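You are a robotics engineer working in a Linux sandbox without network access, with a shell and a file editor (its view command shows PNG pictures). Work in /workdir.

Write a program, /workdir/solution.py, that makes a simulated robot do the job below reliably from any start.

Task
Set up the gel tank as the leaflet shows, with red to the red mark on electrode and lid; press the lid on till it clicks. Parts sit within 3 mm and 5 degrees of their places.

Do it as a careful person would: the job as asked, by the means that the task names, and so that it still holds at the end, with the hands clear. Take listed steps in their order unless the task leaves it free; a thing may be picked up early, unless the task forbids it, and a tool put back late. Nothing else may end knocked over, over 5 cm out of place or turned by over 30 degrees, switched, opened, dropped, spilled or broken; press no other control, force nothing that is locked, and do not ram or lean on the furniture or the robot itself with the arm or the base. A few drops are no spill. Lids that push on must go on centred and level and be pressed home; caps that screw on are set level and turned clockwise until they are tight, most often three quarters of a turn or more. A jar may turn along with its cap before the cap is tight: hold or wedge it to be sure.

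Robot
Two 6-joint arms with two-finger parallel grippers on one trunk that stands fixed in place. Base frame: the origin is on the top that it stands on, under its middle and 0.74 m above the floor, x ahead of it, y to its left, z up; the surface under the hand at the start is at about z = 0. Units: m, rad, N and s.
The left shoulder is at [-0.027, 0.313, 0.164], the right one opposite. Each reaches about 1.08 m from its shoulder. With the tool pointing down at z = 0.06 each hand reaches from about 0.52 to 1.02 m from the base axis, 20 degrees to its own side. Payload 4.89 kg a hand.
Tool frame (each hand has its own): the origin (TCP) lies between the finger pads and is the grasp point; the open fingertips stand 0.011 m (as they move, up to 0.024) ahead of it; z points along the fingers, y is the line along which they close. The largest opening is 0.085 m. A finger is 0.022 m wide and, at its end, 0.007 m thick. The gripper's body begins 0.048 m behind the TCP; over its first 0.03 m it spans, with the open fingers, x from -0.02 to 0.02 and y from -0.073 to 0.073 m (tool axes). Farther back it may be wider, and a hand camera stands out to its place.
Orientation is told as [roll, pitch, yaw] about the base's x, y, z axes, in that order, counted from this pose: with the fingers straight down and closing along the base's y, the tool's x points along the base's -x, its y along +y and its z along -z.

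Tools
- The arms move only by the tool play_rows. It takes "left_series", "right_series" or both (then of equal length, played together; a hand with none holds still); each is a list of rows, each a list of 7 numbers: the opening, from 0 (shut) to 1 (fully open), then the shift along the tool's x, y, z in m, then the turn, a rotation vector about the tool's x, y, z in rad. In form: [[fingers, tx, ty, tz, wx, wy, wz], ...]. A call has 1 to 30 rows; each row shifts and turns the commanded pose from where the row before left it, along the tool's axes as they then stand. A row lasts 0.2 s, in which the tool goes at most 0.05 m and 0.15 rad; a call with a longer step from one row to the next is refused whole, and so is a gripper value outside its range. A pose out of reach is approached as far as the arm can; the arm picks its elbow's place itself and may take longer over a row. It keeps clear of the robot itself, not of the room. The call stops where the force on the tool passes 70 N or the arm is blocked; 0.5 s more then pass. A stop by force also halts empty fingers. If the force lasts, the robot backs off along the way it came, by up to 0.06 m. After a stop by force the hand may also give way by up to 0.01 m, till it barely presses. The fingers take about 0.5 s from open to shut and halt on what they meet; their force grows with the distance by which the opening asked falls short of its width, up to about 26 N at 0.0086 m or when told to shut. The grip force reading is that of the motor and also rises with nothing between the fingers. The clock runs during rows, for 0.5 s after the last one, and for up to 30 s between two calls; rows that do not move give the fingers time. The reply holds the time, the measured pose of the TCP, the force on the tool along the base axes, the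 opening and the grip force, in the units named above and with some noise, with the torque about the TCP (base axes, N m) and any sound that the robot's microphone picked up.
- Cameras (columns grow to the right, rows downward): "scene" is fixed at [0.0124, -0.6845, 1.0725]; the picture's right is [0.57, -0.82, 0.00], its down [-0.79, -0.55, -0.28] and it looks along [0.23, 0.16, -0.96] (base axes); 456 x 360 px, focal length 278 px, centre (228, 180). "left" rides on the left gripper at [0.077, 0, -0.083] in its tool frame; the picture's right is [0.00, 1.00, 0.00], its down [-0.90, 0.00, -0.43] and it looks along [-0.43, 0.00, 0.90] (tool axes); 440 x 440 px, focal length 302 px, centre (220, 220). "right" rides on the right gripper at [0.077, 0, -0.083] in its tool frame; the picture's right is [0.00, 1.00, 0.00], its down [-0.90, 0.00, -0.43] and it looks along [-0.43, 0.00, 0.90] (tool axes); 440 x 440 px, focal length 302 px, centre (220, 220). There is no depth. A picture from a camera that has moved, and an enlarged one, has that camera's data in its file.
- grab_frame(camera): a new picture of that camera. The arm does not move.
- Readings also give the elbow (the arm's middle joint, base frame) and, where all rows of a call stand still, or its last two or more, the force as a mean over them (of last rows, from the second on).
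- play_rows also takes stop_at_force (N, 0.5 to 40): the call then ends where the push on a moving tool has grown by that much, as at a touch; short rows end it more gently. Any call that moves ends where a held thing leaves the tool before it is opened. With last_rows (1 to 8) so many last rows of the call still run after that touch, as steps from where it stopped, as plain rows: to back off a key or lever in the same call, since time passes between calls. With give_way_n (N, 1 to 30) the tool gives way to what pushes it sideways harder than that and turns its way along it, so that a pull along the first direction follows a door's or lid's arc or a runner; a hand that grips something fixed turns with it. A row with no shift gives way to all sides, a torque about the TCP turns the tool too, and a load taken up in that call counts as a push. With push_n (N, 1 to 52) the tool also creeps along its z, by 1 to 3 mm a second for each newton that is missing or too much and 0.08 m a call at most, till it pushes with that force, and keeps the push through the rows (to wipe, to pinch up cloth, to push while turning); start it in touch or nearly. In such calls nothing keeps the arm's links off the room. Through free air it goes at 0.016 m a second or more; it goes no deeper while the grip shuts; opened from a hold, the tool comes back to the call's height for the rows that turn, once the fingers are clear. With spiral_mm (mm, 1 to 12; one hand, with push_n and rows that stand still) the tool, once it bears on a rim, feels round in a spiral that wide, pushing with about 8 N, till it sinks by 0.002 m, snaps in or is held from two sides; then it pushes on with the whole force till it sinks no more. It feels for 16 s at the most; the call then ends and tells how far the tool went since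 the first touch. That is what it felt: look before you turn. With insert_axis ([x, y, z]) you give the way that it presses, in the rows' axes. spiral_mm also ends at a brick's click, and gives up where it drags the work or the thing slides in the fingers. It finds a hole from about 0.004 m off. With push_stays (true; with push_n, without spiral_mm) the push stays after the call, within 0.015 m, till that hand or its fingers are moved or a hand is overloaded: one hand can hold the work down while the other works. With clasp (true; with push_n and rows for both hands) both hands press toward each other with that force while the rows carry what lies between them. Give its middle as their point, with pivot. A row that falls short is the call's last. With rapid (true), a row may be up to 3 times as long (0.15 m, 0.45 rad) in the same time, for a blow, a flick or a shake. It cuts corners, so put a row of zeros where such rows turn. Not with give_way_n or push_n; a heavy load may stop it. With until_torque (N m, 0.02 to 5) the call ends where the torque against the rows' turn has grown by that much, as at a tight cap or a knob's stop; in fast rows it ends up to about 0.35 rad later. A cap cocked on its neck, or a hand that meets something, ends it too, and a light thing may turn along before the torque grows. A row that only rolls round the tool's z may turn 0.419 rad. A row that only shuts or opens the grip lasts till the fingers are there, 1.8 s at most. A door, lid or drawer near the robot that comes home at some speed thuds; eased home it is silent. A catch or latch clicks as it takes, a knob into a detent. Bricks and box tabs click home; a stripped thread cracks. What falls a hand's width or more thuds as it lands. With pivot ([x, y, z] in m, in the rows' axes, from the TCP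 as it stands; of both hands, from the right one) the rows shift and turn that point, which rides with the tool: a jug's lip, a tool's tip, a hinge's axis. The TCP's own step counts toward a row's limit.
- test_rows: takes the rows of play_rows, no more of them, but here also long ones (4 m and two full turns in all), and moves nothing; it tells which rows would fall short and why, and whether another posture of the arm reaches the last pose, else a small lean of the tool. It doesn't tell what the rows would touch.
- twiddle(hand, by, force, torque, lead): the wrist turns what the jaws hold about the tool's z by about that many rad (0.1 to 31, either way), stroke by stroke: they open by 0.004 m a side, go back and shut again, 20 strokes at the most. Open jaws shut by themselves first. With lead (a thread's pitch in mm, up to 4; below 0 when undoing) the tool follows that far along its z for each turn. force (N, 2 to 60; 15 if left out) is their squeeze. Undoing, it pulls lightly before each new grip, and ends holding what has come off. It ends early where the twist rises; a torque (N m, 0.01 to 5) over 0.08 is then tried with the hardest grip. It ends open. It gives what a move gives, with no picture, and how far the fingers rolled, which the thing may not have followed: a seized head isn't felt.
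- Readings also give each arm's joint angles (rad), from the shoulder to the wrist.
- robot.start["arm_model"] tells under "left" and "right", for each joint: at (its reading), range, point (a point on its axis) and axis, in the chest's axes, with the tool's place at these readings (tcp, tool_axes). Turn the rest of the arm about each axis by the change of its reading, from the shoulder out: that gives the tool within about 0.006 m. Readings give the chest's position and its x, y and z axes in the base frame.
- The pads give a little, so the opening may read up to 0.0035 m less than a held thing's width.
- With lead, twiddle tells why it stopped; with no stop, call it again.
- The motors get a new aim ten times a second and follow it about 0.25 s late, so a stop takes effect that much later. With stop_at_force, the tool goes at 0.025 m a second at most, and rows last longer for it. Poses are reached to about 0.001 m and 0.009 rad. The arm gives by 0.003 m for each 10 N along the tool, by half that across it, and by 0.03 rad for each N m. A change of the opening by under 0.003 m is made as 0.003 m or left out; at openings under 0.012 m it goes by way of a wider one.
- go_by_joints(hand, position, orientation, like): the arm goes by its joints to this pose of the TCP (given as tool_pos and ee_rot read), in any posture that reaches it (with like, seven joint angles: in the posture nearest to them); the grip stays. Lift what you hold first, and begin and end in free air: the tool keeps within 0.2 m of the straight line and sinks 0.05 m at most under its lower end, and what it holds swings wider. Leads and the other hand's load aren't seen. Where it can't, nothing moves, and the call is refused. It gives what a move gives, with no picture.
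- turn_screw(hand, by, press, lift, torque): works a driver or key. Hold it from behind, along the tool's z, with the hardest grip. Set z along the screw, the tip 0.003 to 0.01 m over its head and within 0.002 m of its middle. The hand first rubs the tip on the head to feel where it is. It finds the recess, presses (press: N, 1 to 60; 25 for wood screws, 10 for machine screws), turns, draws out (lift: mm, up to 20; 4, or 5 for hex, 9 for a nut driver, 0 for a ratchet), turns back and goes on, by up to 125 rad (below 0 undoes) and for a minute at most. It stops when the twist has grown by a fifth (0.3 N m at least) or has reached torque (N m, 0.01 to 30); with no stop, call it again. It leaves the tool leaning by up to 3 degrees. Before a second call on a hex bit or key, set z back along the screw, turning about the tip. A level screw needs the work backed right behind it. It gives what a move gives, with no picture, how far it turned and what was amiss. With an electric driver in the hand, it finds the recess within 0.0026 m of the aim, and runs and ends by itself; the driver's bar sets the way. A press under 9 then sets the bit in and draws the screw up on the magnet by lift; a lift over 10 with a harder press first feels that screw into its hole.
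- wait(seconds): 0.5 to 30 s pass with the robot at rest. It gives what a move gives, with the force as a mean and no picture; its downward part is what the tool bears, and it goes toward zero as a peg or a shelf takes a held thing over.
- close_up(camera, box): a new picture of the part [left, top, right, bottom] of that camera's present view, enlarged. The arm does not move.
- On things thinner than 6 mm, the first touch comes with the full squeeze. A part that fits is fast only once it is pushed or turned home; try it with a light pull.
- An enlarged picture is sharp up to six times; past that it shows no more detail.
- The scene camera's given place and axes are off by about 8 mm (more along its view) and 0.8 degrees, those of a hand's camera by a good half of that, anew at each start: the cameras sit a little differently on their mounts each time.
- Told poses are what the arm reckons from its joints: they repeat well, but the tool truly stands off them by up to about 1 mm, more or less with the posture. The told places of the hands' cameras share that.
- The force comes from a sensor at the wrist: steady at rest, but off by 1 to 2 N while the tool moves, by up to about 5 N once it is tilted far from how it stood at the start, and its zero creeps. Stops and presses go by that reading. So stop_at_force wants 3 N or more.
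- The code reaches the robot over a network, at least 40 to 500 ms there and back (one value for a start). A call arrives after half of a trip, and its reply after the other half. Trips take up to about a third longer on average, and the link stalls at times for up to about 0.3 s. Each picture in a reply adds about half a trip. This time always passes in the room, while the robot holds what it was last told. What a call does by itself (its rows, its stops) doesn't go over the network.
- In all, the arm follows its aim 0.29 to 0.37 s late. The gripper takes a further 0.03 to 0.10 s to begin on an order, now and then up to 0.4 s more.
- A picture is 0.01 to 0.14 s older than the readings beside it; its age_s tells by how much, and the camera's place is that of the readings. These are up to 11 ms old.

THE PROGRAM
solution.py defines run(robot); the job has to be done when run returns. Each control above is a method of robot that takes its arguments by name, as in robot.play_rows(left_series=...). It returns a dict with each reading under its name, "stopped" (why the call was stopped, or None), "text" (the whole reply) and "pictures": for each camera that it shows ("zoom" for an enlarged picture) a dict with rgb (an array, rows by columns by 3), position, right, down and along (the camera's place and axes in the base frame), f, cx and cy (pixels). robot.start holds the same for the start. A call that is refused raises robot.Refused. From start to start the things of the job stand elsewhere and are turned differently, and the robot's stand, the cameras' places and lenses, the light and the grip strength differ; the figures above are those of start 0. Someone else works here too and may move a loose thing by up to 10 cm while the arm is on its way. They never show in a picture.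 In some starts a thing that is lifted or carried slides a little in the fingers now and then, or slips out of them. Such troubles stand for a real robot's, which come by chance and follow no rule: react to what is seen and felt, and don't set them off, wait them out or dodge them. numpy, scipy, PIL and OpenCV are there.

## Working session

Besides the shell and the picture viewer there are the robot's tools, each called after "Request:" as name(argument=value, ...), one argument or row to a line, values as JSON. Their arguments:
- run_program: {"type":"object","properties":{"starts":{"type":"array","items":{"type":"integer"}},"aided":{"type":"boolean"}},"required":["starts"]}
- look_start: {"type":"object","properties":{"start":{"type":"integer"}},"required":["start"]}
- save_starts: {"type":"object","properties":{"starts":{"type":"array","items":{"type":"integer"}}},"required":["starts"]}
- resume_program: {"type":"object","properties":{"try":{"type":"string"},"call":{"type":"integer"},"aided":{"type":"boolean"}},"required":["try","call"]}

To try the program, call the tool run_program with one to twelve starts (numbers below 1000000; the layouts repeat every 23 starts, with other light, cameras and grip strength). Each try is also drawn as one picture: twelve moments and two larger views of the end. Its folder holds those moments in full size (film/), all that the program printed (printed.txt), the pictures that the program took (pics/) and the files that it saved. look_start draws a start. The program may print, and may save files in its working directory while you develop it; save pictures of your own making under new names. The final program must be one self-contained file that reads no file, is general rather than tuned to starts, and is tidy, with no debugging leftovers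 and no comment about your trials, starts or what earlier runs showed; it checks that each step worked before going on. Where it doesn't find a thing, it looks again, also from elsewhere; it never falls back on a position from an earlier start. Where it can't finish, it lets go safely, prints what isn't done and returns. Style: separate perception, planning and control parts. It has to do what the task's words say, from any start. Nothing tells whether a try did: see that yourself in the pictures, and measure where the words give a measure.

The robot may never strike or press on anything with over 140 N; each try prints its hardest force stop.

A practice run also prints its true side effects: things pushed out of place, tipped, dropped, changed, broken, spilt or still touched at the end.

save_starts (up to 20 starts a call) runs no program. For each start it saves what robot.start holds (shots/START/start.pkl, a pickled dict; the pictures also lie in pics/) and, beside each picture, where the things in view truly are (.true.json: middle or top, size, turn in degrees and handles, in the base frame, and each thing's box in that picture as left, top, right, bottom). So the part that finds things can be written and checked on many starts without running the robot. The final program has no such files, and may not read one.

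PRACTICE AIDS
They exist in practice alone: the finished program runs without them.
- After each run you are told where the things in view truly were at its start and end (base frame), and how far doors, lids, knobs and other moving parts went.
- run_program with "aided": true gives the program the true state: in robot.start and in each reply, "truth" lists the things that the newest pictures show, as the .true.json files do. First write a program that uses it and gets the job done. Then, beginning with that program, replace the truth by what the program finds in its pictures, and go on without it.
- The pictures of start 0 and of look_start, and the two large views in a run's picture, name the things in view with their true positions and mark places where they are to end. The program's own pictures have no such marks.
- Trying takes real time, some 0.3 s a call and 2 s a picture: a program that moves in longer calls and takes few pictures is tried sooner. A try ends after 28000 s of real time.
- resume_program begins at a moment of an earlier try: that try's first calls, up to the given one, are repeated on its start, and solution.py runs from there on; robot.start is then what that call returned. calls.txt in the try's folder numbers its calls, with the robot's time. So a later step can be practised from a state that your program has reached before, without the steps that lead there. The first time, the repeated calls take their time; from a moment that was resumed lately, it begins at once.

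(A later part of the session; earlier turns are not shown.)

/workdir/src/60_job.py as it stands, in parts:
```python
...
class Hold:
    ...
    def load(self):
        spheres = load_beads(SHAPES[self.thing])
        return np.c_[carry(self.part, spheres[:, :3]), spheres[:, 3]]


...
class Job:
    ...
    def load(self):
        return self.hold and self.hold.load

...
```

```bash
cd /workdir; cat src/30_perception.py
```

```text
# ---------------------------------------------------------------------------
# Perception
# ---------------------------------------------------------------------------

HUES = {"red": (-2, 11), "orange": (21, 10), "yellow": (46, 13), "green": (143, 24),
        "blue": (214, 14), "purple": (273, 24)}          # middle and half width, in degrees
CONTRASTS = {"light": 0.10, "dark": 0.35, "warm": 0.025}  # a clear step; 0.5 for the hues
GIVE = 0.3 * MM         # by how much a true edge may be off its model


def camera_frame(shot):
    return frame(shot["position"], np.c_[shot["right"], shot["down"], shot["along"]])


def bench_white(rgb):
    """The colour of the bare bench: that of the picture's smooth and brighter parts."""
    image = cv2.GaussianBlur(rgb.astype(np.float32), (0, 0), 2)
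    light = np.log(image.mean(axis=2) + 5)
    busy = cv2.GaussianBlur(np.abs(light - cv2.GaussianBlur(light, (0, 0), 4)), (0, 0), 6)
    return np.median(image[(busy <= np.percentile(busy, 50)) & (light >= np.percentile(light, 35))], axis=0)


def finger_hulls(gap):
    """Corners of convex pieces that cover the fingers, in the tool's frame."""
    half, tip, hulls = gap / 2 / MM, finger_reach(gap) / MM, [corners(block(20, 40, (-80, -54)))]
    for s in SIDES:
        knuckle = corners(block(14, (s * (half + 2), s * (half + 21)), (tip - 56, tip - 38)))
        hulls += [corners(block(11, (s * half, s * (half + 7)), (tip - 38, tip - 1))),
                  np.vstack([knuckle, corners(block(12, (s * (half + 2), s * (half + 14)), (tip - 36, tip - 15)))]),
                  np.vstack([knuckle, corners(block(19, (s * 10, s * 68), (-80, -58)))])]
    return hulls


def sample(image, pixels):
    """The image at these pixels (rows by columns by 2); NaN outside it."""
    return cv2.remap(image, pixels.astype(np.float32), None, cv2.INTER_LINEAR, borderValue=(np.nan,) * 4)


def first_hit(boxes, eye, rays, inset=0.4 * MM):
    """After how many of its lengths each ray from the eye enters one of the boxes."""
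    boxes, rays = np.array(boxes), rays[:, None] + 1e-9
    middle = (boxes[:, 0] - eye) / rays
    half = np.maximum(boxes[:, 1] - inset, 0) / np.abs(rays)
    enter, leave = (middle - half).max(axis=2), (middle + half).min(axis=2)
    return np.where((enter < leave) & (leave > 0), enter, np.inf).min(axis=1)


def hidden_by(boxes, eye, points):
    return first_hit(boxes, eye, points - eye) < 1


class Eye:
    """What is learnt about a camera: its white, and how it truly sits on its mount."""

    def __init__(self):
        self.whites, self.mount = [], np.eye(4)
        self.slack = 0.010      # how far off the mount may still be

    @property
    def white(self):
        return np.median(self.whites, axis=0).astype(np.float32)


class Picture:
    """A hand camera's picture, with the pose of the hand, its load and the robot's body at that time."""

    def __init__(self, shot, eye, tool, gap, body, load=()):
        self.rgb, self.focal, self.eye = shot["rgb"], shot["f"], eye
        self.centre = np.array([shot["cx"], shot["cy"]]) - 0.5
        self.told = camera_frame(shot)
        self.tool, self.gap, self.body, self.load = tool, gap, body, load
        self.channels = {}

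    @property
    def camera(self):
        return self.told @ self.eye.mount

    def project(self, points, mount=None):
        """Pixels and depths of points given in the base frame."""
        local = carry(inverse(self.camera if mount is None else self.told @ mount), points)
        depth = np.maximum(local[..., 2], 0.01)
        return self.centre + self.focal * local[..., :2] / depth[..., None], depth

    @cached_property
    def rays(self):
        """The way that each pixel looks, in the camera's frame and 1 m long along its axis."""
        pixels = np.dstack(np.indices(self.rgb.shape[:2])[::-1])
        return np.dstack([(pixels - self.centre) / self.focal, np.ones(self.rgb.shape[:2])]).astype(np.float32)

    def cover(self, hulls):
        """Mask of the pixels that convex pieces take up."""
        mask = np.zeros(self.rgb.shape[:2], np.uint8)
        for hull in hulls:
            pixels, depth = self.project(hull)
            if depth.max() > 0.03:
                cv2.fillConvexPoly(mask, cv2.convexHull(pixels.clip(-2e4, 2e4).round().astype(np.int32)), 1)
        return mask

    @cached_property
    def blind(self):
        """Mask of the pixels that show the robot itself or its load."""
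        mask = self.cover([carry(self.tool, hull) for hull in [*finger_hulls(self.gap), *self.load]])
        size = 2 * int(self.eye.slack * self.focal / 0.12) + 1
        mask = cv2.dilate(mask, cv2.getStructuringElement(cv2.MORPH_ELLIPSE, (size, size)))
        centres, radii = carry(inverse(self.camera), self.body[0]), self.body[1]
        distances = np.linalg.norm(centres, axis=1)
        limits = np.sqrt(np.maximum(distances ** 2 - radii ** 2, 1e-6))
        return (mask > 0) | (unit(self.rays) @ centres.T.astype(np.float32) > limits).any(axis=2)

    def channel(self, name):
        """A map of brightness or of one colour; NaN where the robot is in the way."""
        if name not in self.channels:
            blur = 1.5 if name == "warm" else 0.7
            image = cv2.GaussianBlur(self.rgb.astype(np.float32), (0, 0), blur) / self.eye.white
            if name in HUES:
                hue, saturation, value = cv2.split(cv2.cvtColor(image, cv2.COLOR_RGB2HSV))
                middle, half = HUES[name]
                window = np.clip((half - np.abs((hue - middle + 180) % 360 - 180)) / 6 + 0.5, 0, 1)
                strength = saturation * value / (value + 0.06) * (1.8 if name == "blue" else 1.0)
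                result = window * np.clip((strength - 0.18) / 0.22, 0, 1)
            elif name == "black":
                result = np.clip((0.5 - image.max(axis=2)) / 0.15, 0, 1)
            elif name == "warm":
                result = np.clip((image[..., 0] - image[..., 2]) / (image.sum(axis=2) + 0.3), -0.02, 0.08)
            elif name == "colour":
                result = image
            else:
                result = np.log(image.mean(axis=2) + 0.08) * (-1 if name == "dark" else 1)
            result[self.blind] = np.nan
            self.channels[name] = result.astype(np.float32)
        return self.channels[name]

    @cached_property
    def grain(self):
        """Size of the chance steps in brightness from one pixel to the next."""
        return np.nanmedian(np.abs(np.diff(self.channel("colour"), axis=1)))

    def depths(self, things):
        """How far along the view the nearest of the things lies at each pixel, 9 m at most."""
        depths = np.full(self.rgb.shape[:2], 9.0, np.float32)
        for thing, pose in things.items():
            shape, camera = SHAPES[thing], inverse(pose) @ self.camera
            if shape.hides:
                mask = self.cover([carry(pose, shape.hull)]) > 0
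                hits = first_hit(shape.solids, camera[:3, 3], self.rays[mask] @ camera[:3, :3].T)
                depths[mask] = np.minimum(depths[mask], hits)
        return depths

    def open_to(self, points, others):
        """Which points are in the picture and hidden neither by the robot nor by other things."""
        pixels, depth = self.project(points)
        seen = np.isfinite(sample(self.channel("light"), pixels[None])[0]) & (depth > 0.03)
        for thing, pose in others.items():
            if seen.any() and SHAPES[thing].hides:
                local = inverse(pose)
                seen[seen] = ~hidden_by(SHAPES[thing].solids, carry(local, self.camera[:3, 3]),
                                        carry(local, points[seen]))
        return seen


@dataclass
class Outline:
    """A thing's edge points in one picture, and the steps in brightness found beside them."""
    points: np.ndarray      # in the thing's frame
    pixels: np.ndarray
    normals: np.ndarray
    moves: np.ndarray       # pixels along the normal for each m that the point moves
    blur: np.ndarray        # pixels by which a true edge may be off
    steps: np.ndarray       # pixels along the normal to the likeliest steps
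    weights: np.ndarray


def steps_beside(picture, pixels, normals, channels, reach):
    """Offsets and weights of the five best steps along each normal at which its channel falls."""
    offsets = np.arange(-reach - 3, reach + 4)
    grid = pixels[:, None] + offsets[:, None] * normals[:, None]
    sideways = 1.5 * normals[:, None, ::-1] * (1, -1)

    def profiles(channel, rows):
        return sum(sample(picture.channel(channel), grid[rows] + k * sideways[rows]) for k in (-1, 0, 1)) / 3

    colours = profiles("colour", slice(None))
    slopes = np.sqrt(((colours[:, 1:-3] - colours[:, 3:-1]) ** 2).mean(axis=2))
    before, here, after = slopes[:, :-2], slopes[:, 1:-1], slopes[:, 2:]
    strength = here / (0.025 * (colours[:, 3:-3].mean(axis=2) + 0.08) + 2.5 * picture.grain)
    weights = np.where((here > before) & (here >= after), strength ** 3 / (1 + strength ** 3), 0)
    for name in set(CHANNELS[index] for index in channels) - {"any"}:
        rows = channels == CHANNELS.index(name)
        profile = profiles(name, rows)
        fall = np.nan_to_num(profile[:, :-6] - profile[:, 6:]) / CONTRASTS.get(name, 0.5)
        weights[rows] *= np.clip(2 * fall, 0, 1)
    places = offsets[3:-3] + np.where(weights > 0, (after - before) / (4 * here - 2 * (before + after) + 1e-9), 0)
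    best = np.argsort(-weights * (1 + 0.01 * np.nan_to_num(strength)), axis=1)[:, :5]
    return np.take_along_axis(places, best, axis=1), np.take_along_axis(weights, best, axis=1)


def trace(picture, shape, pose, others, reach, give=GIVE):
    """Looks for the edges of a thing within reach (m) of where the pose has them; None if unseen."""
    eye = carry(inverse(pose), picture.camera[:3, 3])
    points, first, second = shape.edges[:, :3], shape.edges[:, 3:6], shape.edges[:, 6:9]
    view = unit(eye - points)
    facing = np.array([(first * view).sum(axis=1), (second * view).sum(axis=1)])
    across = np.cross(view, unit(np.cross(first, second)))
    rim = facing.min(axis=0) < 0.02
    channels = np.where(rim, shape.edges[:, 9], shape.edges[:, 10]).astype(int)
    keep = (facing.max(axis=0) > 0.08) & (channels > 0) & (np.linalg.norm(across, axis=1) > 0.35)
    keep[keep] = ~hidden_by(shape.solids, eye, points[keep])
    keep[keep] = picture.open_to(carry(pose, points[keep]), others) if keep.any() else []
    if keep.sum() < 6:
        return None
    across = unit(across * np.sign((across * (first + second)).sum(axis=1))[:, None])
    points = points + shape.edges[:, 11:] * np.where(rim[:, None], across - first - second, -0.3 * (first + second))
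    across = across[keep] @ pose[:3, :3].T
    channels = channels[keep]
    spots = carry(pose, points[keep])
    pixels, depth = picture.project(spots)
    tangents = unit(picture.project(spots + MM * np.cross(first, second)[keep] @ pose[:3, :3].T)[0] - pixels)
    normals = tangents[:, ::-1] * (1, -1)
    outward = ((picture.project(spots + MM * across)[0] - pixels) * normals).sum(axis=1) / MM
    normals *= np.sign(outward)[:, None]
    reach = int(np.clip(reach * picture.focal / np.median(depth), 2, 70))
    return Outline(points[keep], pixels, normals, across * np.abs(outward)[:, None],
                   np.hypot(0.6, give * outward), *steps_beside(picture, pixels, normals, channels, reach))


def agreement(misses, weights, width):
    """Weight and miss of the step that suits each edge point best."""
    votes = weights * np.exp(-0.5 * (misses / width[:, None]) ** 2)
    best = votes.argmax(axis=-1)[..., None]
    return np.take_along_axis(votes, best, -1)[..., 0], np.take_along_axis(misses, best, -1)[..., 0]


@dataclass
class Sighting:
    pose: np.ndarray
    support: float = 0.0    # share of the edge points in view that the pictures bear out
    count: int = 0          # number of those points
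    outlines: list = ()


def fit(thing, guess, pictures, spread, others, axes=np.eye(3), give=GIVE):
    """Fits a thing's edges to pictures; spread is the guess's doubt along and about the axes."""
    shape, spread = SHAPES[thing], np.array(spread, float)
    hub = frame(carry(guess, shape.bounds[0]), axes)
    radius = np.linalg.norm(shape.bounds[1])
    reach = 2.5 * np.hypot(spread[:3].max(), 0.7 * radius * spread[3:].max())
    random = np.random.default_rng(0)
    twist, pose = np.zeros(6), guess
    for stage in range(3):
        within = (reach, 0.002 + 3 * give, 0.0006 + 3 * give)[stage]
        outlines = [trace(picture, shape, pose, others, within, give) for picture in pictures]
        found = [outline for outline in outlines if outline]
        if not found:
            return Sighting(guess)
        points, moves, blur, steps, weights = (np.concatenate([getattr(o, key) for o in found])
                                               for key in ("points", "moves", "blur", "steps", "weights"))
        arms, moves = carry(inverse(hub) @ pose, points), moves @ axes
        slope = np.c_[moves, np.cross(arms, moves)] * spread
        doubt = np.linalg.norm(slope, axis=1)
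        start = twist / spread
        trial = start + np.r_[np.zeros((1, 6)), 1.2 * random.normal(size=(0 if stage else 48, 6))]
        share = min(0.25, 40 / len(points))     # points on one edge tell much the same
        for loose in (0.5, 0.35, 0.25, 0.15, 0.1, 0.05, 0.02, 0, 0) if stage == 0 else (0, 0, 0, 0):
            width = np.hypot(1.5 * blur, loose * doubt)
            votes, misses = agreement(steps - ((trial - start) @ slope.T)[..., None], weights, width)
            pull = share * votes / width ** 2 * 2.25
            trial += np.linalg.solve((pull[:, None] * slope.T) @ slope + np.eye(6),
                                     ((pull * misses) @ slope - trial)[..., None])[..., 0]
        best = np.argmax(share * 2.25 * votes.sum(axis=1) - 0.5 * (trial ** 2).sum(axis=1))
        twist = trial[best] * spread
        pose = hub @ twist_frame(twist) @ inverse(hub) @ guess
    return Sighting(pose, float(votes[best].mean()), len(points), outlines)


def fit_near_or_far(thing, guess, pictures, spreads, others, axes=np.eye(3)):
    """Fits with the first of several doubts, unless another suits the pictures clearly better."""
    near, *rest = (fit(thing, guess, pictures, spread, others, axes) for spread in spreads)
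    far = max(rest, key=lambda sighting: sighting.support)
    return far if far.support > near.support + 0.07 else near


def flat(shift, turn):
    """The doubt about a thing that stands level."""
    return shift, shift, 0.3 * MM, 0.001, 0.001, turn


def loose(shift, turn):
    return (shift,) * 3 + (turn,) * 3


def calibrate(eye, tank, pictures, others):
    """Finds how the camera sits on its mount, and the tank's place, from several sides."""
    state = np.zeros(10)
    scale = np.array([0.006] * 3 + [0.012] * 3 + [0.02, 0.02, 0.0007, 0.1])

    def unpack(values):
        return twist_frame(values[:6]), tank @ flat_frame(values[6], values[7], values[9], values[8])

    def residuals(scaled, matches):
        mount, pose = unpack(scaled * scale)
        return np.concatenate([3 * scaled] + [
            weight * ((picture.project(carry(pose, points), mount)[0] - targets) * normals).sum(axis=1)
            for picture, points, targets, normals, weight in matches])

    for spread in ((0.009, 0.009, 0.006, 0.02, 0.02, 0.04), loose(0.003, 0.01), loose(0.001, 0.004)):
        eye.mount, pose = unpack(state)
        matches = []
        for picture in pictures:
            sighting = fit("tank", pose, [picture], spread, others)
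            if sighting.support > 0.4:
                outline = sighting.outlines[0]
                votes, misses = agreement(outline.steps, outline.weights, 2 * outline.blur)
                matches.append((picture, outline.points, outline.pixels + misses[:, None] * outline.normals,
                                outline.normals, np.sqrt(votes) / outline.blur))
        state = scale * least_squares(residuals, state / scale, args=(matches,), loss="soft_l1", f_scale=2).x
    eye.mount, pose = unpack(state)
    return fit("tank", pose, pictures, flat(0.5 * MM, 0.003), others)


class Bench:
    """The bench as seen from above, put together from pictures, in square cells."""

    def __init__(self, pictures, middle, radius, cell, others):
        self.pictures, self.cell, self.maps = pictures, cell, {}
        ticks = np.arange(-radius, radius + cell, cell)
        self.grid = np.dstack(np.meshgrid(middle[0] + ticks, middle[1] + ticks, indexing="ij"))
        hulls = [carry(pose, SHAPES[thing].hull) for thing, pose in others.items()]
        self.masks = [picture.cover(hulls) for picture in pictures]

    def map(self, channel, height):
        if (channel, height) not in self.maps:
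            points = np.dstack([self.grid, np.full(self.grid.shape[:2], height)])
            total, weight = 0, 0
            for picture, mask in zip(self.pictures, self.masks):
                pixels, depth = picture.project(points)
                image = np.where(mask, np.nan, picture.channel(channel))
                size = self.cell * picture.focal / max(picture.camera[2, 3], 0.1)
                values = sample(cv2.GaussianBlur(image, (0, 0), 0.3 * size), pixels)
                steep = unit(picture.camera[:3, 3] - points)[..., 2].clip(0) ** 10 / depth ** 2
                known = np.isfinite(values) & (depth > 0.03)
                total, weight = total + np.where(known, values * steep, 0), weight + known * steep
            self.maps[channel, height] = (total / np.where(weight > 0, weight, np.nan)).astype(np.float32)
        return self.maps[channel, height]

    def search(self, thing, count):
        """The likeliest places of a thing that stands upright, as (score, pose)."""
        shape, size = SHAPES[thing], len(self.grid)
        spots = np.array([(inside, outside) for _, inside, outside in shape.probes]) * MM
        extent = np.linalg.norm(spots[..., :2], axis=-1).max()
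        pad = int(extent / self.cell) + 2
        padded = cache(lambda channel, height: np.pad(self.map(channel, height), pad, constant_values=np.nan)
                       / np.float32(CONTRASTS.get(channel, 0.5)))
        best, heading = np.full((size, size), -np.inf, np.float32), np.zeros((size, size))
        for yaw in np.arange(0, np.pi * (1 if shape.twins else 2), 1.5 * self.cell / extent):
            cells = pad + np.round(spots @ rot(2, yaw).T / self.cell).astype(int)
            score = np.zeros((size, size), np.float32)
            for (channel, *_), spot, cell in zip(shape.probes, spots, cells):
                inside, outside = (padded(channel, round(z, 4))[i:i + size, j:j + size]
                                   for z, (i, j, _) in zip(spot[:, 2], cell))
                score += cv2.patchNaNs(np.clip(inside - outside, -1, 1), 0)
            heading[score > best] = yaw
            best = np.maximum(best, score)
        found = []
        for _ in range(count):
            i, j = np.unravel_index(best.argmax(), best.shape)
            found.append((best[i, j], flat_frame(*self.grid[i, j], heading[i, j])))
            best[np.linalg.norm(self.grid - self.grid[i, j], axis=2) < 0.25 * extent] = -np.inf
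        return found
```

```bash
cd /workdir; cat src/40_arm.py src/50_hand.py; cat dev/wrap.py; cat dev/sub.py dev/brief.sh
```

```text
# ---------------------------------------------------------------------------
# Planning: the arms and what they must keep clear of
# ---------------------------------------------------------------------------

DOWN = np.diag([-1.0, 1.0, -1.0])       # tool axes with the fingers straight down
UPPER_ARM, FOREARM, WRIST, OFFSET, TOOL = 0.425, 0.392, 0.100, 0.134, 0.242


def beads(start, end, radius, count):
    """A capsule as a row of spheres (x, y, z, radius)."""
    return np.c_[np.linspace(start, end, count), np.full(count, radius)]


PALM = np.vstack([beads((0, 0, -0.26), (0, 0, -0.085), 0.041, 7),
                  beads((0.045, 0, -0.110), (0.080, 0, -0.100), 0.028, 2)])


def hand_beads(gap):
    """Spheres round the gripper and its camera, in the tool's frame."""
    links = [beads((0, s * (gap / 2 + 0.012), -0.025), (0, s * (gap / 4 + 0.031), -0.075), 0.020, 3)
             for s in SIDES]
    tips = [beads((x, s * (gap / 2 + 0.005), -0.005), (x, s * (gap / 2 + 0.004), finger_reach(gap) - 0.005),
                  0.005, 2) for s in SIDES for x in (-0.006, 0.006)]
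    return np.vstack([PALM] + links + tips)


def finger_beads(gap, inset=0.0):
    """A finer model of the fingers for tight places; inset takes a layer off their pads."""
    half, tip = gap / 2 / MM, finger_reach(gap) / MM
    pad = itertools.product(np.linspace(-11, 11, 5), (half + inset / MM, half + 7), (tip, tip - 9, tip - 18))
    outline = [(half + 14, tip - 16), (half + 21, tip - 38), *np.linspace((half + 27, tip - 50), (half / 4 + 60, -68), 4)]
    link = [(x, y, z) for x in np.linspace(-13, 13, 5) for y, z in outline]
    points = np.array([*pad, *link]) * MM
    return np.vstack([np.c_[points * (1, s, 1), np.zeros(len(points))] for s in SIDES])


def placed(spheres, frames):
    """Spheres that ride with each of the frames, as (centres, radii)."""
    frames = np.reshape(frames, (-1, 4, 4))
    return frames[:, None, :3, 3] + spheres[:, :3] @ frames[:, :3, :3].transpose(0, 2, 1), spheres[:, 3]


class Arm:
    """Kinematics of one arm; a posture is its six joint angles."""

    def __init__(self, hand, start):
        model = start["arm_model"][hand]
        self.hand = hand
        self.side = 1.0 if hand == "right" else -1.0
        self.shoulder = np.array(start["chest position"]) + model["point"][0]
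        self.low, self.high = np.delete(np.array(model["range"]), 2, axis=0).T

    def _links(self, q):
        """Heading of the arm's plane; elbow, wrist and tool in that plane's axes."""
        heading = rot(2, self.side * q[:, 0])
        pitch = rot(1, q[:, 1] + q[:, 2] - q[:, 3])
        elbow = UPPER_ARM * rot(1, q[:, 1])[:, :, 2]
        wrist = elbow + FOREARM * rot(1, q[:, 1] + q[:, 2])[:, :, 2]
        axes = (pitch @ rot(0, -self.side * (q[:, 4] - np.pi / 2))
                @ rot(2, -self.side * q[:, 5]) @ DOWN)
        tcp = wrist + (0, self.side * OFFSET, 0) + WRIST * pitch[:, :, 0] + TOOL * axes[:, :, 2]
        return heading, elbow, wrist, pitch[:, :, 0], tcp, axes

    def tools(self, q):
        """Tool frames of a list of postures."""
        heading, _, _, _, tcp, axes = self._links(np.atleast_2d(q))
        m = np.tile(np.eye(4), (len(tcp), 1, 1))
        m[:, :3, :3] = heading @ axes
        m[:, :3, 3] = self.shoulder + np.einsum("nij,nj->ni", heading, tcp)
        return m

    def postures(self, tools):
        """Postures for a list of tool frames; NaN where out of reach."""
        tools = np.array(tools).reshape(-1, 4, 4)
        w = tools[:, :3, 3] - TOOL * tools[:, :3, 2] - self.shoulder
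        radius = np.hypot(w[:, 0], w[:, 1])
        with np.errstate(invalid="ignore", divide="ignore"):
            heading = wrap(np.arctan2(w[:, 1], w[:, 0]) - np.arcsin(self.side * OFFSET / radius))
            m = rot(2, -heading) @ tools[:, :3, :3] @ DOWN
            pitch = np.arctan2(m[:, 0, 2], m[:, 2, 2])
            roll = -np.arcsin(np.clip(m[:, 1, 2], -1, 1))
            spin = np.arctan2(m[:, 1, 0], m[:, 1, 1])
            r = np.sqrt(radius ** 2 - OFFSET ** 2) - WRIST * np.cos(pitch)
            z = w[:, 2] + WRIST * np.sin(pitch)
            elbow = np.arccos((r * r + z * z - UPPER_ARM ** 2 - FOREARM ** 2)
                              / (2 * UPPER_ARM * FOREARM))
            lift = np.arctan2(r, z) - np.arctan2(FOREARM * np.sin(elbow),
                                                 UPPER_ARM + FOREARM * np.cos(elbow))
        return np.c_[self.side * heading, lift, elbow, lift + elbow - pitch,
                     np.pi / 2 - self.side * roll, -self.side * spin]

    @staticmethod
    def drawn_up(q):
        """The posture with the arm drawn up over its shoulder, without swinging it round."""
        lift, elbow = (-0.45, 1.6) if q[1] + q[2] > 0 else (-0.7, 0.35)
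        return np.r_[q[0], lift, elbow, q[3] + lift + elbow - q[1] - q[2], q[4:]]

    def slack(self, q):
        """Angle left to the nearest joint limit or straight wrist; -1 out of reach."""
        room = np.minimum(q - self.low, self.high - q).min(axis=1)
        room = np.minimum(room, np.pi / 2 - 0.3 - np.abs(q[:, 4] - np.pi / 2))
        return np.nan_to_num(room, nan=-1.0)

    def body(self, q, gap):
        """Spheres round the arm in each posture, by link."""
        hand = hand_beads(gap)
        heading, elbow, wrist, out, tcp, axes = self._links(np.atleast_2d(q))
        zero, side = np.zeros_like(elbow), np.array([0.0, self.side, 0.0])

        def capsule(start, end, radius, count):
            t = np.linspace(0, 1, count)[:, None]
            return start[:, None] * (1 - t) + end[:, None] * t, np.full(count, radius)

        links = {
            "foot": [capsule(zero - (0, 0, 0.11), zero + (0, 0, 0.025), 0.064, 5),
                     capsule(zero - (0, 0, 0.16), zero - (0, 0, 0.14), 0.078, 2)],
            "shoulder": [capsule(zero + 0.05 * side, zero + 0.165 * side, 0.064, 4),
                         capsule(zero + 0.13 * side, zero + 0.14 * side, 0.083, 2)],
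            "upper": [capsule(0.1 * elbow + 0.138 * side, 0.92 * elbow + 0.138 * side, 0.059, 11),
                      capsule(elbow + 0.02 * side, elbow + 0.147 * side, 0.059, 4)],
            "fore": [capsule(0.9 * elbow + 0.1 * wrist + 0.007 * side,
                             0.07 * elbow + 0.93 * wrist + 0.007 * side, 0.042, 11)],
            "wrist": [capsule(wrist - 0.013 * side, wrist + 0.127 * side, 0.042, 5),
                      capsule(wrist + OFFSET * side - 0.02 * out,
                              wrist + OFFSET * side + 0.07 * out, 0.042, 3)],
            "hand": [(tcp[:, None] + hand[:, :3] @ axes.transpose(0, 2, 1), hand[:, 3])],
        }
        return {name: (self.shoulder + np.concatenate([c for c, _ in rows], axis=1)
                       @ heading.transpose(0, 2, 1), np.concatenate([r for _, r in rows]))
                for name, rows in links.items()}


def join(*groups):
    return np.concatenate([c for c, _ in groups], axis=1), np.concatenate([r for _, r in groups])


def gap_between(a, b):
    """Least distance between two groups of spheres, for each posture."""
    square = ((a[0] ** 2).sum(-1)[:, :, None] + (b[0] ** 2).sum(-1)[:, None, :]
              - 2 * a[0] @ b[0].transpose(0, 2, 1))
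    return (np.sqrt(np.maximum(square, 0)) - a[1][:, None] - b[1]).min(axis=(1, 2))


def gap_to_bench(group):
    return (group[0][..., 2] - group[1]).min(axis=1)


def gap_to_boxes(group, pose, boxes):
    """Least distance to boxes given in a frame, for each posture."""
    centres, least = carry(inverse(pose), group[0]).astype(np.float32), np.inf
    for middle, half in np.float32(boxes):
        outside = np.maximum(np.abs(centres - middle) - half, 0)
        least = np.minimum(least, np.einsum("nmi,nmi->nm", outside, outside))
    return (np.sqrt(least) - group[1]).min(axis=1)


def gap_to_leaflet(group, pose):
    """Distance to the leaflet's stand, a prism with a sloping front."""
    p = carry(inverse(pose), group[0])
    front, back, top = np.array(LEAFLET_SIDE) * MM
    nearest, inside = np.inf, True
    for a, b in ((front, top), (top, back)):
        d, along = p[..., 1:] - a, b - a
        t = np.clip(d @ along / (along @ along), 0, 1)
        nearest = np.minimum(nearest, np.linalg.norm(d - t[..., None] * along, axis=-1))
        inside = inside & (d @ (-along[1], along[0]) < 0)
    across = np.abs(p[..., 0]) - LEAFLET_WIDTH * MM / 2
    section = np.where(inside, -nearest, nearest)
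    distance = (np.hypot(np.maximum(section, 0), np.maximum(across, 0))
                + np.minimum(np.maximum(section, across), 0))
    return (distance - group[1]).min(axis=1)


# ---------------------------------------------------------------------------
# Control
# ---------------------------------------------------------------------------

class Hand:
    """Drives one arm, and keeps track of the pose that it was last told."""

    def __init__(self, robot, name):
        self.robot, self.name, self.readings = robot, name, robot.start
        self.arm = Arm(name, robot.start)
        self.aim, self.opening, self.sounds = self.pose, self.gap, ""
        shot = robot.start["pictures"][name]
        self.camera = inverse(self.pose) @ camera_frame(shot)
        self.lens = shot["f"], np.array([shot["cx"], shot["cy"]])
        self.field = shot["cx"] / shot["f"]

    def read(self, key):
        return np.array(self.readings[f"{self.name}_{key}"])

    @property
    def pose(self):
        return frame(self.read("tool_pos"), Rotation.from_euler("xyz", self.read("ee_rot")).as_matrix() @ DOWN)

    @property
    def posture(self):
        return np.delete(self.read("joint angles"), 2)

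    @property
    def gap(self):
        return float(self.read("finger_gap"))

    @property
    def force(self):
        return self.read("ft_force")

    def take_in(self, reply):
        """Keeps a reply's readings; returns why its call ended early, or None."""
        self.readings = reply
        self.sounds += str(reply.get("heard") or "")
        return reply["stopped"] or ("out of reach" if "out of reach" in reply["text"] else None)

    def play(self, tools, **options):
        """Goes through the tool frames, one a row; returns why it stopped short, or None."""
        for first in range(0, len(tools), 30):
            batch = [self.aim] + list(tools[first:first + 30])
            steps = [inverse(a) @ b for a, b in zip(batch[:-1], batch[1:])]
            rows = [[min(self.opening / FULL_OPENING, 1.0), *step[:3, 3].tolist(),
                     *turn_vector(step[:3, :3]).tolist()] for step in steps]
            stopped = self.take_in(self.robot.play_rows(**{self.name + "_series": rows}, **options))
            self.follow_up(batch, stopped)
            if stopped:
                return stopped
        return None

    def follow_up(self, batch, stopped):
        """Works out where the aim now lies, from the rows and the measured pose."""
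        pose, aim = self.pose, batch[-1]
        if stopped:
            line = [m for a, b in zip(batch[:-1], batch[1:]) for m in [a] + between(a, b, 0.0003, 0.004)]
            aim = min(line, key=lambda m: np.dot(apart(m, pose), (1.0, 0.1)))
        distance, angle = apart(aim, pose)
        pressing = np.linalg.norm(self.force) > 6.0
        self.aim = pose if not pressing and (distance > 0.003 or angle > 0.025) else aim

    def line(self, goal, step=0.02, **options):
        return self.play(between(self.aim, goal, step, 0.1), **options)

    def follow(self, tools):
        frames = [self.aim]
        for tool in tools:
            frames += between(frames[-1], tool, 0.048, 0.145)
        return self.play(frames[1:] + frames[-1:])

    def true_up(self):
        """Takes out what the hand, in free air, stands off its aim."""
        goal, self.aim = self.aim, self.pose
        distance, angle = apart(goal, self.aim)
        return self.line(goal) if distance > 0.0003 or angle > 0.004 else None

    def set_opening(self, opening):
        self.opening = opening
        return self.play([self.aim] * 2)

    def wait(self, seconds=0.5):
        return self.take_in(self.robot.wait(seconds=seconds))

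    def shoot(self, points=None):
        """A picture from the hand's camera; with points, an enlarged one of where they lie."""
        focal, centre = self.lens
        if points is not None:
            local = carry(inverse(self.pose @ self.camera), points)
            pixels = (centre + focal * local[:, :2] / np.maximum(local[:, 2:], 0.02)).clip(0, 2 * centre)
            half = max(np.ptp(pixels, axis=0).max() / 2 + 25, 75)
            if half < 0.85 * centre.min():
                middle = ((pixels.min(axis=0) + pixels.max(axis=0)) / 2).clip(half, 2 * centre - half)
                box = np.r_[middle - half, middle + half].round().astype(int).tolist()
                return self.robot.close_up(camera=self.name, box=box)["pictures"]["zoom"]
        return self.robot.grab_frame(camera=self.name)["pictures"][self.name]


# ======================= development wrapper (not part of the final program) =======================
import pickle, sys, time, traceback
np.set_printoptions(precision=1, suppress=True, linewidth=200)
_N = {'gel tank': 'tank', 'gel carrier': 'carrier', 'black electrode plate': 'black electrode',
      'red electrode plate': 'red electrode', 'purple well comb': 'purple comb', 'yellow well comb': 'yellow comb',
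      'green well comb': 'green comb', 'safety lid': 'lid', 'gel tank leaflet': 'leaflet', 'casting gate': 'gate'}
_D = dict(log=[], truth=[], job=None, out=None, depth=0, t0=time.process_time(), dropped=set(), calls=0)


def _say(*a):
    j = _D['job']
    _D['out'].write('%6.1f ' % (j.hand.readings['clock'] if j else 0) + ' ' * _D['depth'] + ' '.join(str(x) for x in a) + '\n')
    _D['out'].flush()


def _err(thing, pose):
    mid = carry(pose, SHAPES[thing].bounds[0])
    c = [t for t in _D['truth'] if _N.get(t['name'], '?') in thing and 'rack' not in thing]
    if not c: return ''
    t = min(c, key=lambda t: np.linalg.norm(t['centre'] - mid))
    return 'err %s yaw %.1f/%s tilt %.1f/%s' % ((mid - t['centre']) * 1e3, np.degrees(yaw_of(pose)), t['yaw'],
                                               np.degrees(np.arccos(np.clip(pose[2, 2], -1, 1))), t['tilt'])


class _Spy:
    def __init__(self, robot): self._r = robot

    def __getattr__(self, k):
        v = getattr(self._r, k)
        if not callable(v) or k == 'Refused': return v

        def call(**kw):
            o = v(**kw); _D['calls'] += 1
            if k in ('grab_frame', 'close_up'): _D['truth'] = o.get('truth', [])
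            if o.get('stopped') or o.get('heard') or 'out of reach' in o.get('text', ''):
                h = _D['job'].hand.name
                _say('  #%d' % _D['calls'], k, 'STOP' if o.get('stopped') else '', str(o.get('stopped'))[:110] if o.get('stopped') else 'OUT OF REACH' if not o.get('heard') else '',
                     o.get('heard') or '', 'F', np.array(o[h + '_ft_force']), 'gap', o[h + '_finger_gap'])
            return o
        return call


def _trace(cls, name, show=lambda a, r: ''):
    f = getattr(cls, name)

    def g(self, *a, **k):
        _say('>', name, *[x for x in a if isinstance(x, str)], '#%d' % _D['calls']); _D['depth'] += 1
        try:
            r = f(self, *a, **k)
            s = show(a, r)
            if s: _say('=', s)
            return r
        except (Setback, Stuck) as e:
            if not hasattr(e, 'told'): _say('!!', type(e).__name__, e); e.told = 1
            raise
        finally:
            _D['depth'] -= 1
    setattr(cls, name, g)


def _move(a, r):
    m, direct = r; j = _D['job']; sh = SHAPES[a[0]]
    return 'direct %s pinch %d merit %.3f drop %s tilt %.0f/%.0f tip %s' % (
        direct, sh.pinches.index(m.pinch), m.merit, m.drop, np.degrees(np.arccos(-(j.places[a[0]] @ m.grasp)[2, 2].clip(-1, 1))),
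        np.degrees(np.arccos(-(m.goal @ m.grasp)[2, 2].clip(-1, 1))), carry(m.grasp, (0, 0, finger_reach(m.pinch.width))) * 1e3)


for _n in ('survey', 'shift', 'take', 'insert', 'set_down', 'put_back', 'search_for', 'inspect', 'press', 'withdraw', 'feel_for_floor', 'check_from_above', 'check_tank'):
    if hasattr(Job, _n): _trace(Job, _n)
_trace(Job, 'plan', _move)
_trace(Job, 'lower', lambda a, r: 'height %.1f' % (r * 1e3))
_trace(Job, 'check_closely', lambda a, r: str(r))
_trace(Job, 'calibrate', lambda a, r: '%s mount %s %s %s' % (r, _D['job'].scene.eye.mount[:3, 3] * 1e3, turn_vector(_D['job'].scene.eye.mount[:3, :3]) * 1e3, _err('tank', _D['job'].places['tank'])))
_trace(Scene, 'hunt', lambda a, r: str(r))
_blocker = Planner.blocker


def _b(self, thing):
    r = _blocker(self, thing)
    if r: _say('BLOCKER of', thing, r)
    return r


Planner.blocker = _b
_accept, _in_hand, _picture, _travel, _sits, _fill = Scene.accept, Scene.in_hand, Job.picture, Job.travel, Scene.sits, Scene.fill_rack


def _a(self, thing, s, *a):
    old = self.places.get(thing); r = _accept(self, thing, s, *a)
    _say('accept' if r else 'REJECT', thing, '%.2f/%d' % (s.support, s.count),
         'moved %.1fmm %.1fdeg' % tuple(np.array(apart(old, s.pose)) * (1e3, 57.3)) if old is not None else 'at %s' % (s.pose[:3, 3] * 1e3), _err(thing, s.pose))
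    return r


def _i(self, thing, pinch, guess, pictures):
    s = _in_hand(self, thing, pinch, guess, pictures); d = inverse(guess) @ s.pose; m = SHAPES[thing].bounds[0]
    _say('in hand', thing, '%.2f/%d' % (s.support, s.count), 'shift', (carry(d, m) - m) * 1e3, np.degrees(turn_vector(d[:3, :3])), _err(thing, s.pose))
    return s


def _p(self, points=None, **k):
    p = _picture(self, points, **k); f = sys._getframe(1); tags = []
    while f and len(tags) < 6:
        if f.f_code.co_name not in ('g', '<genexpr>', 'look_round', 'do', 'run'): tags.append(f.f_code.co_name)
        f = f.f_back
    _D['log'].append(dict(tag='<'.join(tags[:3]), jpg=cv2.imencode('.png', p.rgb)[1], focal=p.focal, centre=p.centre, told=p.told, tool=p.tool, gap=p.gap, body=p.body, load=p.load,
                          truth=_D['truth'], places=dict(self.places), seated=list(self.scene.seated), clock=self.hand.readings['clock'], call=_D['calls'],
                          hold=self.hold and (self.hold.thing, self.hold.part), mount=p.eye.mount, whites=list(p.eye.whites), slack=p.eye.slack))
    _say('pic', len(_D['log']) - 1, tags[0])
    return p


def _t(self, goal):
    if self.hold and ('tank ' + self.hold.thing) in FORCED and 'tank' not in _D['dropped']:
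        _D['dropped'].add('tank'); rs = np.random.default_rng(int(abs(self.focus[0]) * 1e6)); a = rs.uniform(0, 6.3)
        _say('FORCED WRONG TANK'); self.scene.note('tank', frame((.08 * np.cos(a), .08 * np.sin(a), 0)) @ self.places['tank'] @ turned(2, rs.normal(0, .2)))
    if self.hold and self.hold.thing in FORCED and self.hold.thing not in _D['dropped']:
        _D['dropped'].add(self.hold.thing); path = self.planner.path(goal, self.load)
        rs = np.random.default_rng(int(abs(self.focus[0]) * 1e6) + len(_D['dropped']))
        k = int(len(path) * rs.uniform(0, 1))
        _say('FORCED DROP', self.hold.thing, k, 'of', len(path), path[k][:3, 3] * 1e3)
        frames = [self.hand.aim]
        for tool in path[:k + 1]: frames += between(frames[-1], tool, 0.048, 0.145)
        if len(frames) > 3: self.hand.play(frames[1:-2])
        self.hand.opening = self.hold.pinch.width + 0.015; self.hand.play(frames[-2:] + frames[-1:] * 2)
        self.hand.set_opening(0.0); self.guard(None)
    r = _travel(self, goal)
    if not r: _say('NO TRAVEL to', goal[:3, 3] * 1e3, 'from', self.hand.pose[:3, 3] * 1e3)
    return r


def _s(self, thing):
    r = _sits(self, thing); m = SHAPES[thing].bounds[0]; seat = seat_of(thing, self.places['tank'])
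    _say('sits' if r else 'NOT SEATED', thing, (carry(inverse(seat) @ self.places[thing], m) - m) * 1e3)
    return r


def _f(self, rack, pictures):
    old = self.places[rack]; r = _fill(self, rack, pictures)
    _say('fill', rack, r, (self.places[rack] - old)[:3, 3] * 1e3, [(k[:5], round(fit(k, self.places[k], pictures, flat(.001, .01), self.besides(k)).support, 2), _err(k, self.places[k])[:22]) for k in RACKS[rack][2] if r])
    return r


Scene.accept, Scene.in_hand, Job.picture, Job.travel, Scene.sits, Scene.fill_rack = _a, _i, _p, _t, _s, _f
_init = Job.__init__


def _new(self, robot):
    _init(self, robot); _D['job'] = self


Job.__init__ = _new
_run = run


def run(robot):
    _D['out'] = open('trace.txt', 'w')
    FORCED[:] = CHOOSE(np.random.default_rng(int(abs(robot.start['pictures']['scene']['position'][0]) * 1e6)))
    try:
        _run(_Spy(robot))
        T = _D['truth']; tank = [t for t in T if t['name'] == 'gel tank']
        if tank:
            base = flat_frame(*tank[0]['centre'][:2], np.radians(tank[0]['yaw']))
            _say('END', [(_N.get(t['name']), (carry(inverse(base), t['centre']) * 1e3).round().tolist(), (t['yaw'] - tank[0]['yaw'] + 90) % 180 - 90, t['tilt']) for t in T if 'leaflet' not in t['name']])
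    except Exception:
        _say(traceback.format_exc()); print(traceback.format_exc()[-600:])
    finally:
        _say('cpu %.0f calls %d pics %d' % (time.process_time() - _D['t0'], _D['calls'], len(_D['log'])))
        pickle.dump(_D['log'], open('log.pkl', 'wb'))


FORCED = []
def sub(path, old, new, count=1):
    path='/workdir/src/'+path
    s=open(path).read()
    assert s.count(old)>=1, (path, old)
    assert count!=1 or s.count(old)==1, ('many', path, old)
    open(path,'w').write(s.replace(old,new))
#!/bin/bash
# usage: brief.sh RUNPREFIX   short view of the traces
for d in /workdir/runs/$1_start*; do echo "=== $(basename $d)"; grep -E "!!|FORCED|BLOCKER|direct False|pinch [1-9]|drop 0.0[0-9]|thud|END|cpu|REJECT|NO TRAVEL|Traceback|Error|NOT SEATED|force on the tool passed|blocked|out of reach|= False" $d/trace.txt | cut -c1-${2:-150} | sed 's/ play_rows STOP stopped//'; done
```

```bash
cd /workdir; ls; ls runs | tail -15; python3 - <<'E'
import json,glob
for s in (0,1,2):
    for f in glob.glob(f'shots/{s}/pics/*.true.json')[:1]:
        for t in json.load(open(f)) if isinstance(json.load(open(f)),list) else json.load(open(f)).get('things',[]):
            if 'leaflet' in t['name']: print(f,t)
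E
cat dev/t23.py; cat dev/t25.py
```

```text
dev
old
pics
runs
shots
solution.py
src
start0
017_start109
017_start110
017_start111
018_start112
018_start113
018_start114
018_start115
018_start116
018_start117
018_start118
018_start119
018_start120
018_start126
018_start128
018_start134
shots/0/pics/000_scene.true.json {'name': 'gel tank leaflet', 'centre': [0.535, -0.49, 0.133], 'size': [0.42, 0.193, 0.265], 'yaw': -89.0, 'tilt': 0, 'foot_top_z': [0.0, 0.265], 'box': [208, 59, 334, 171]}
shots/1/pics/000_scene.true.json {'name': 'gel tank leaflet', 'centre': [0.359, 0.51, 0.133], 'size': [0.42, 0.193, 0.265], 'yaw': 41.0, 'tilt': 0, 'foot_top_z': [0.0, 0.265], 'box': [165, 23, 341, 159]}
exec(open('/workdir/dev/t8.py').read().split("if __name__")[0])
runs={}
for d in sorted(glob.glob('/workdir/runs/01[3-7]_start*/log.pkl')):
    n=d.split('/')[-2];runs[int(n.split('start')[1])%23]=n
for k in sorted(runs)[int(sys.argv[1])::2]:
    out=[]
    for thing in SEATS:
        job=world(runs[k],thing);pl=job.planner;P=job.places
        out.append(describe(thing,P[thing],pl.move_to_seat(thing,P[thing])).replace(' d0',''))
    print(k,' | '.join(out),flush=True)
import pickle,glob,sys,numpy as np
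for f in sorted(glob.glob('/workdir/runs/%s_start*/log.pkl'%sys.argv[1])):
    L=pickle.load(open(f,'rb'));last={}
    for i,e in enumerate(L):
        for t in e['truth']:
            if t['name'] in ('gel tank leaflet','gel tank') or not any(k in t['name'] for k in ('comb','gate','plate','carrier','lid')):
                c=np.array(t['centre'])
                if t['name'] in last and np.linalg.norm(c-last[t['name']][0])>.0035: print(f.split('/')[-2],t['name'],'pics',last[t['name']][1],i,'clock %.0f %.0f'%(L[last[t['name']][1]]['clock'],e['clock']),((c-last[t['name']][0])*1e3).round(),e['tag'])
                last[t['name']]=c,i
```

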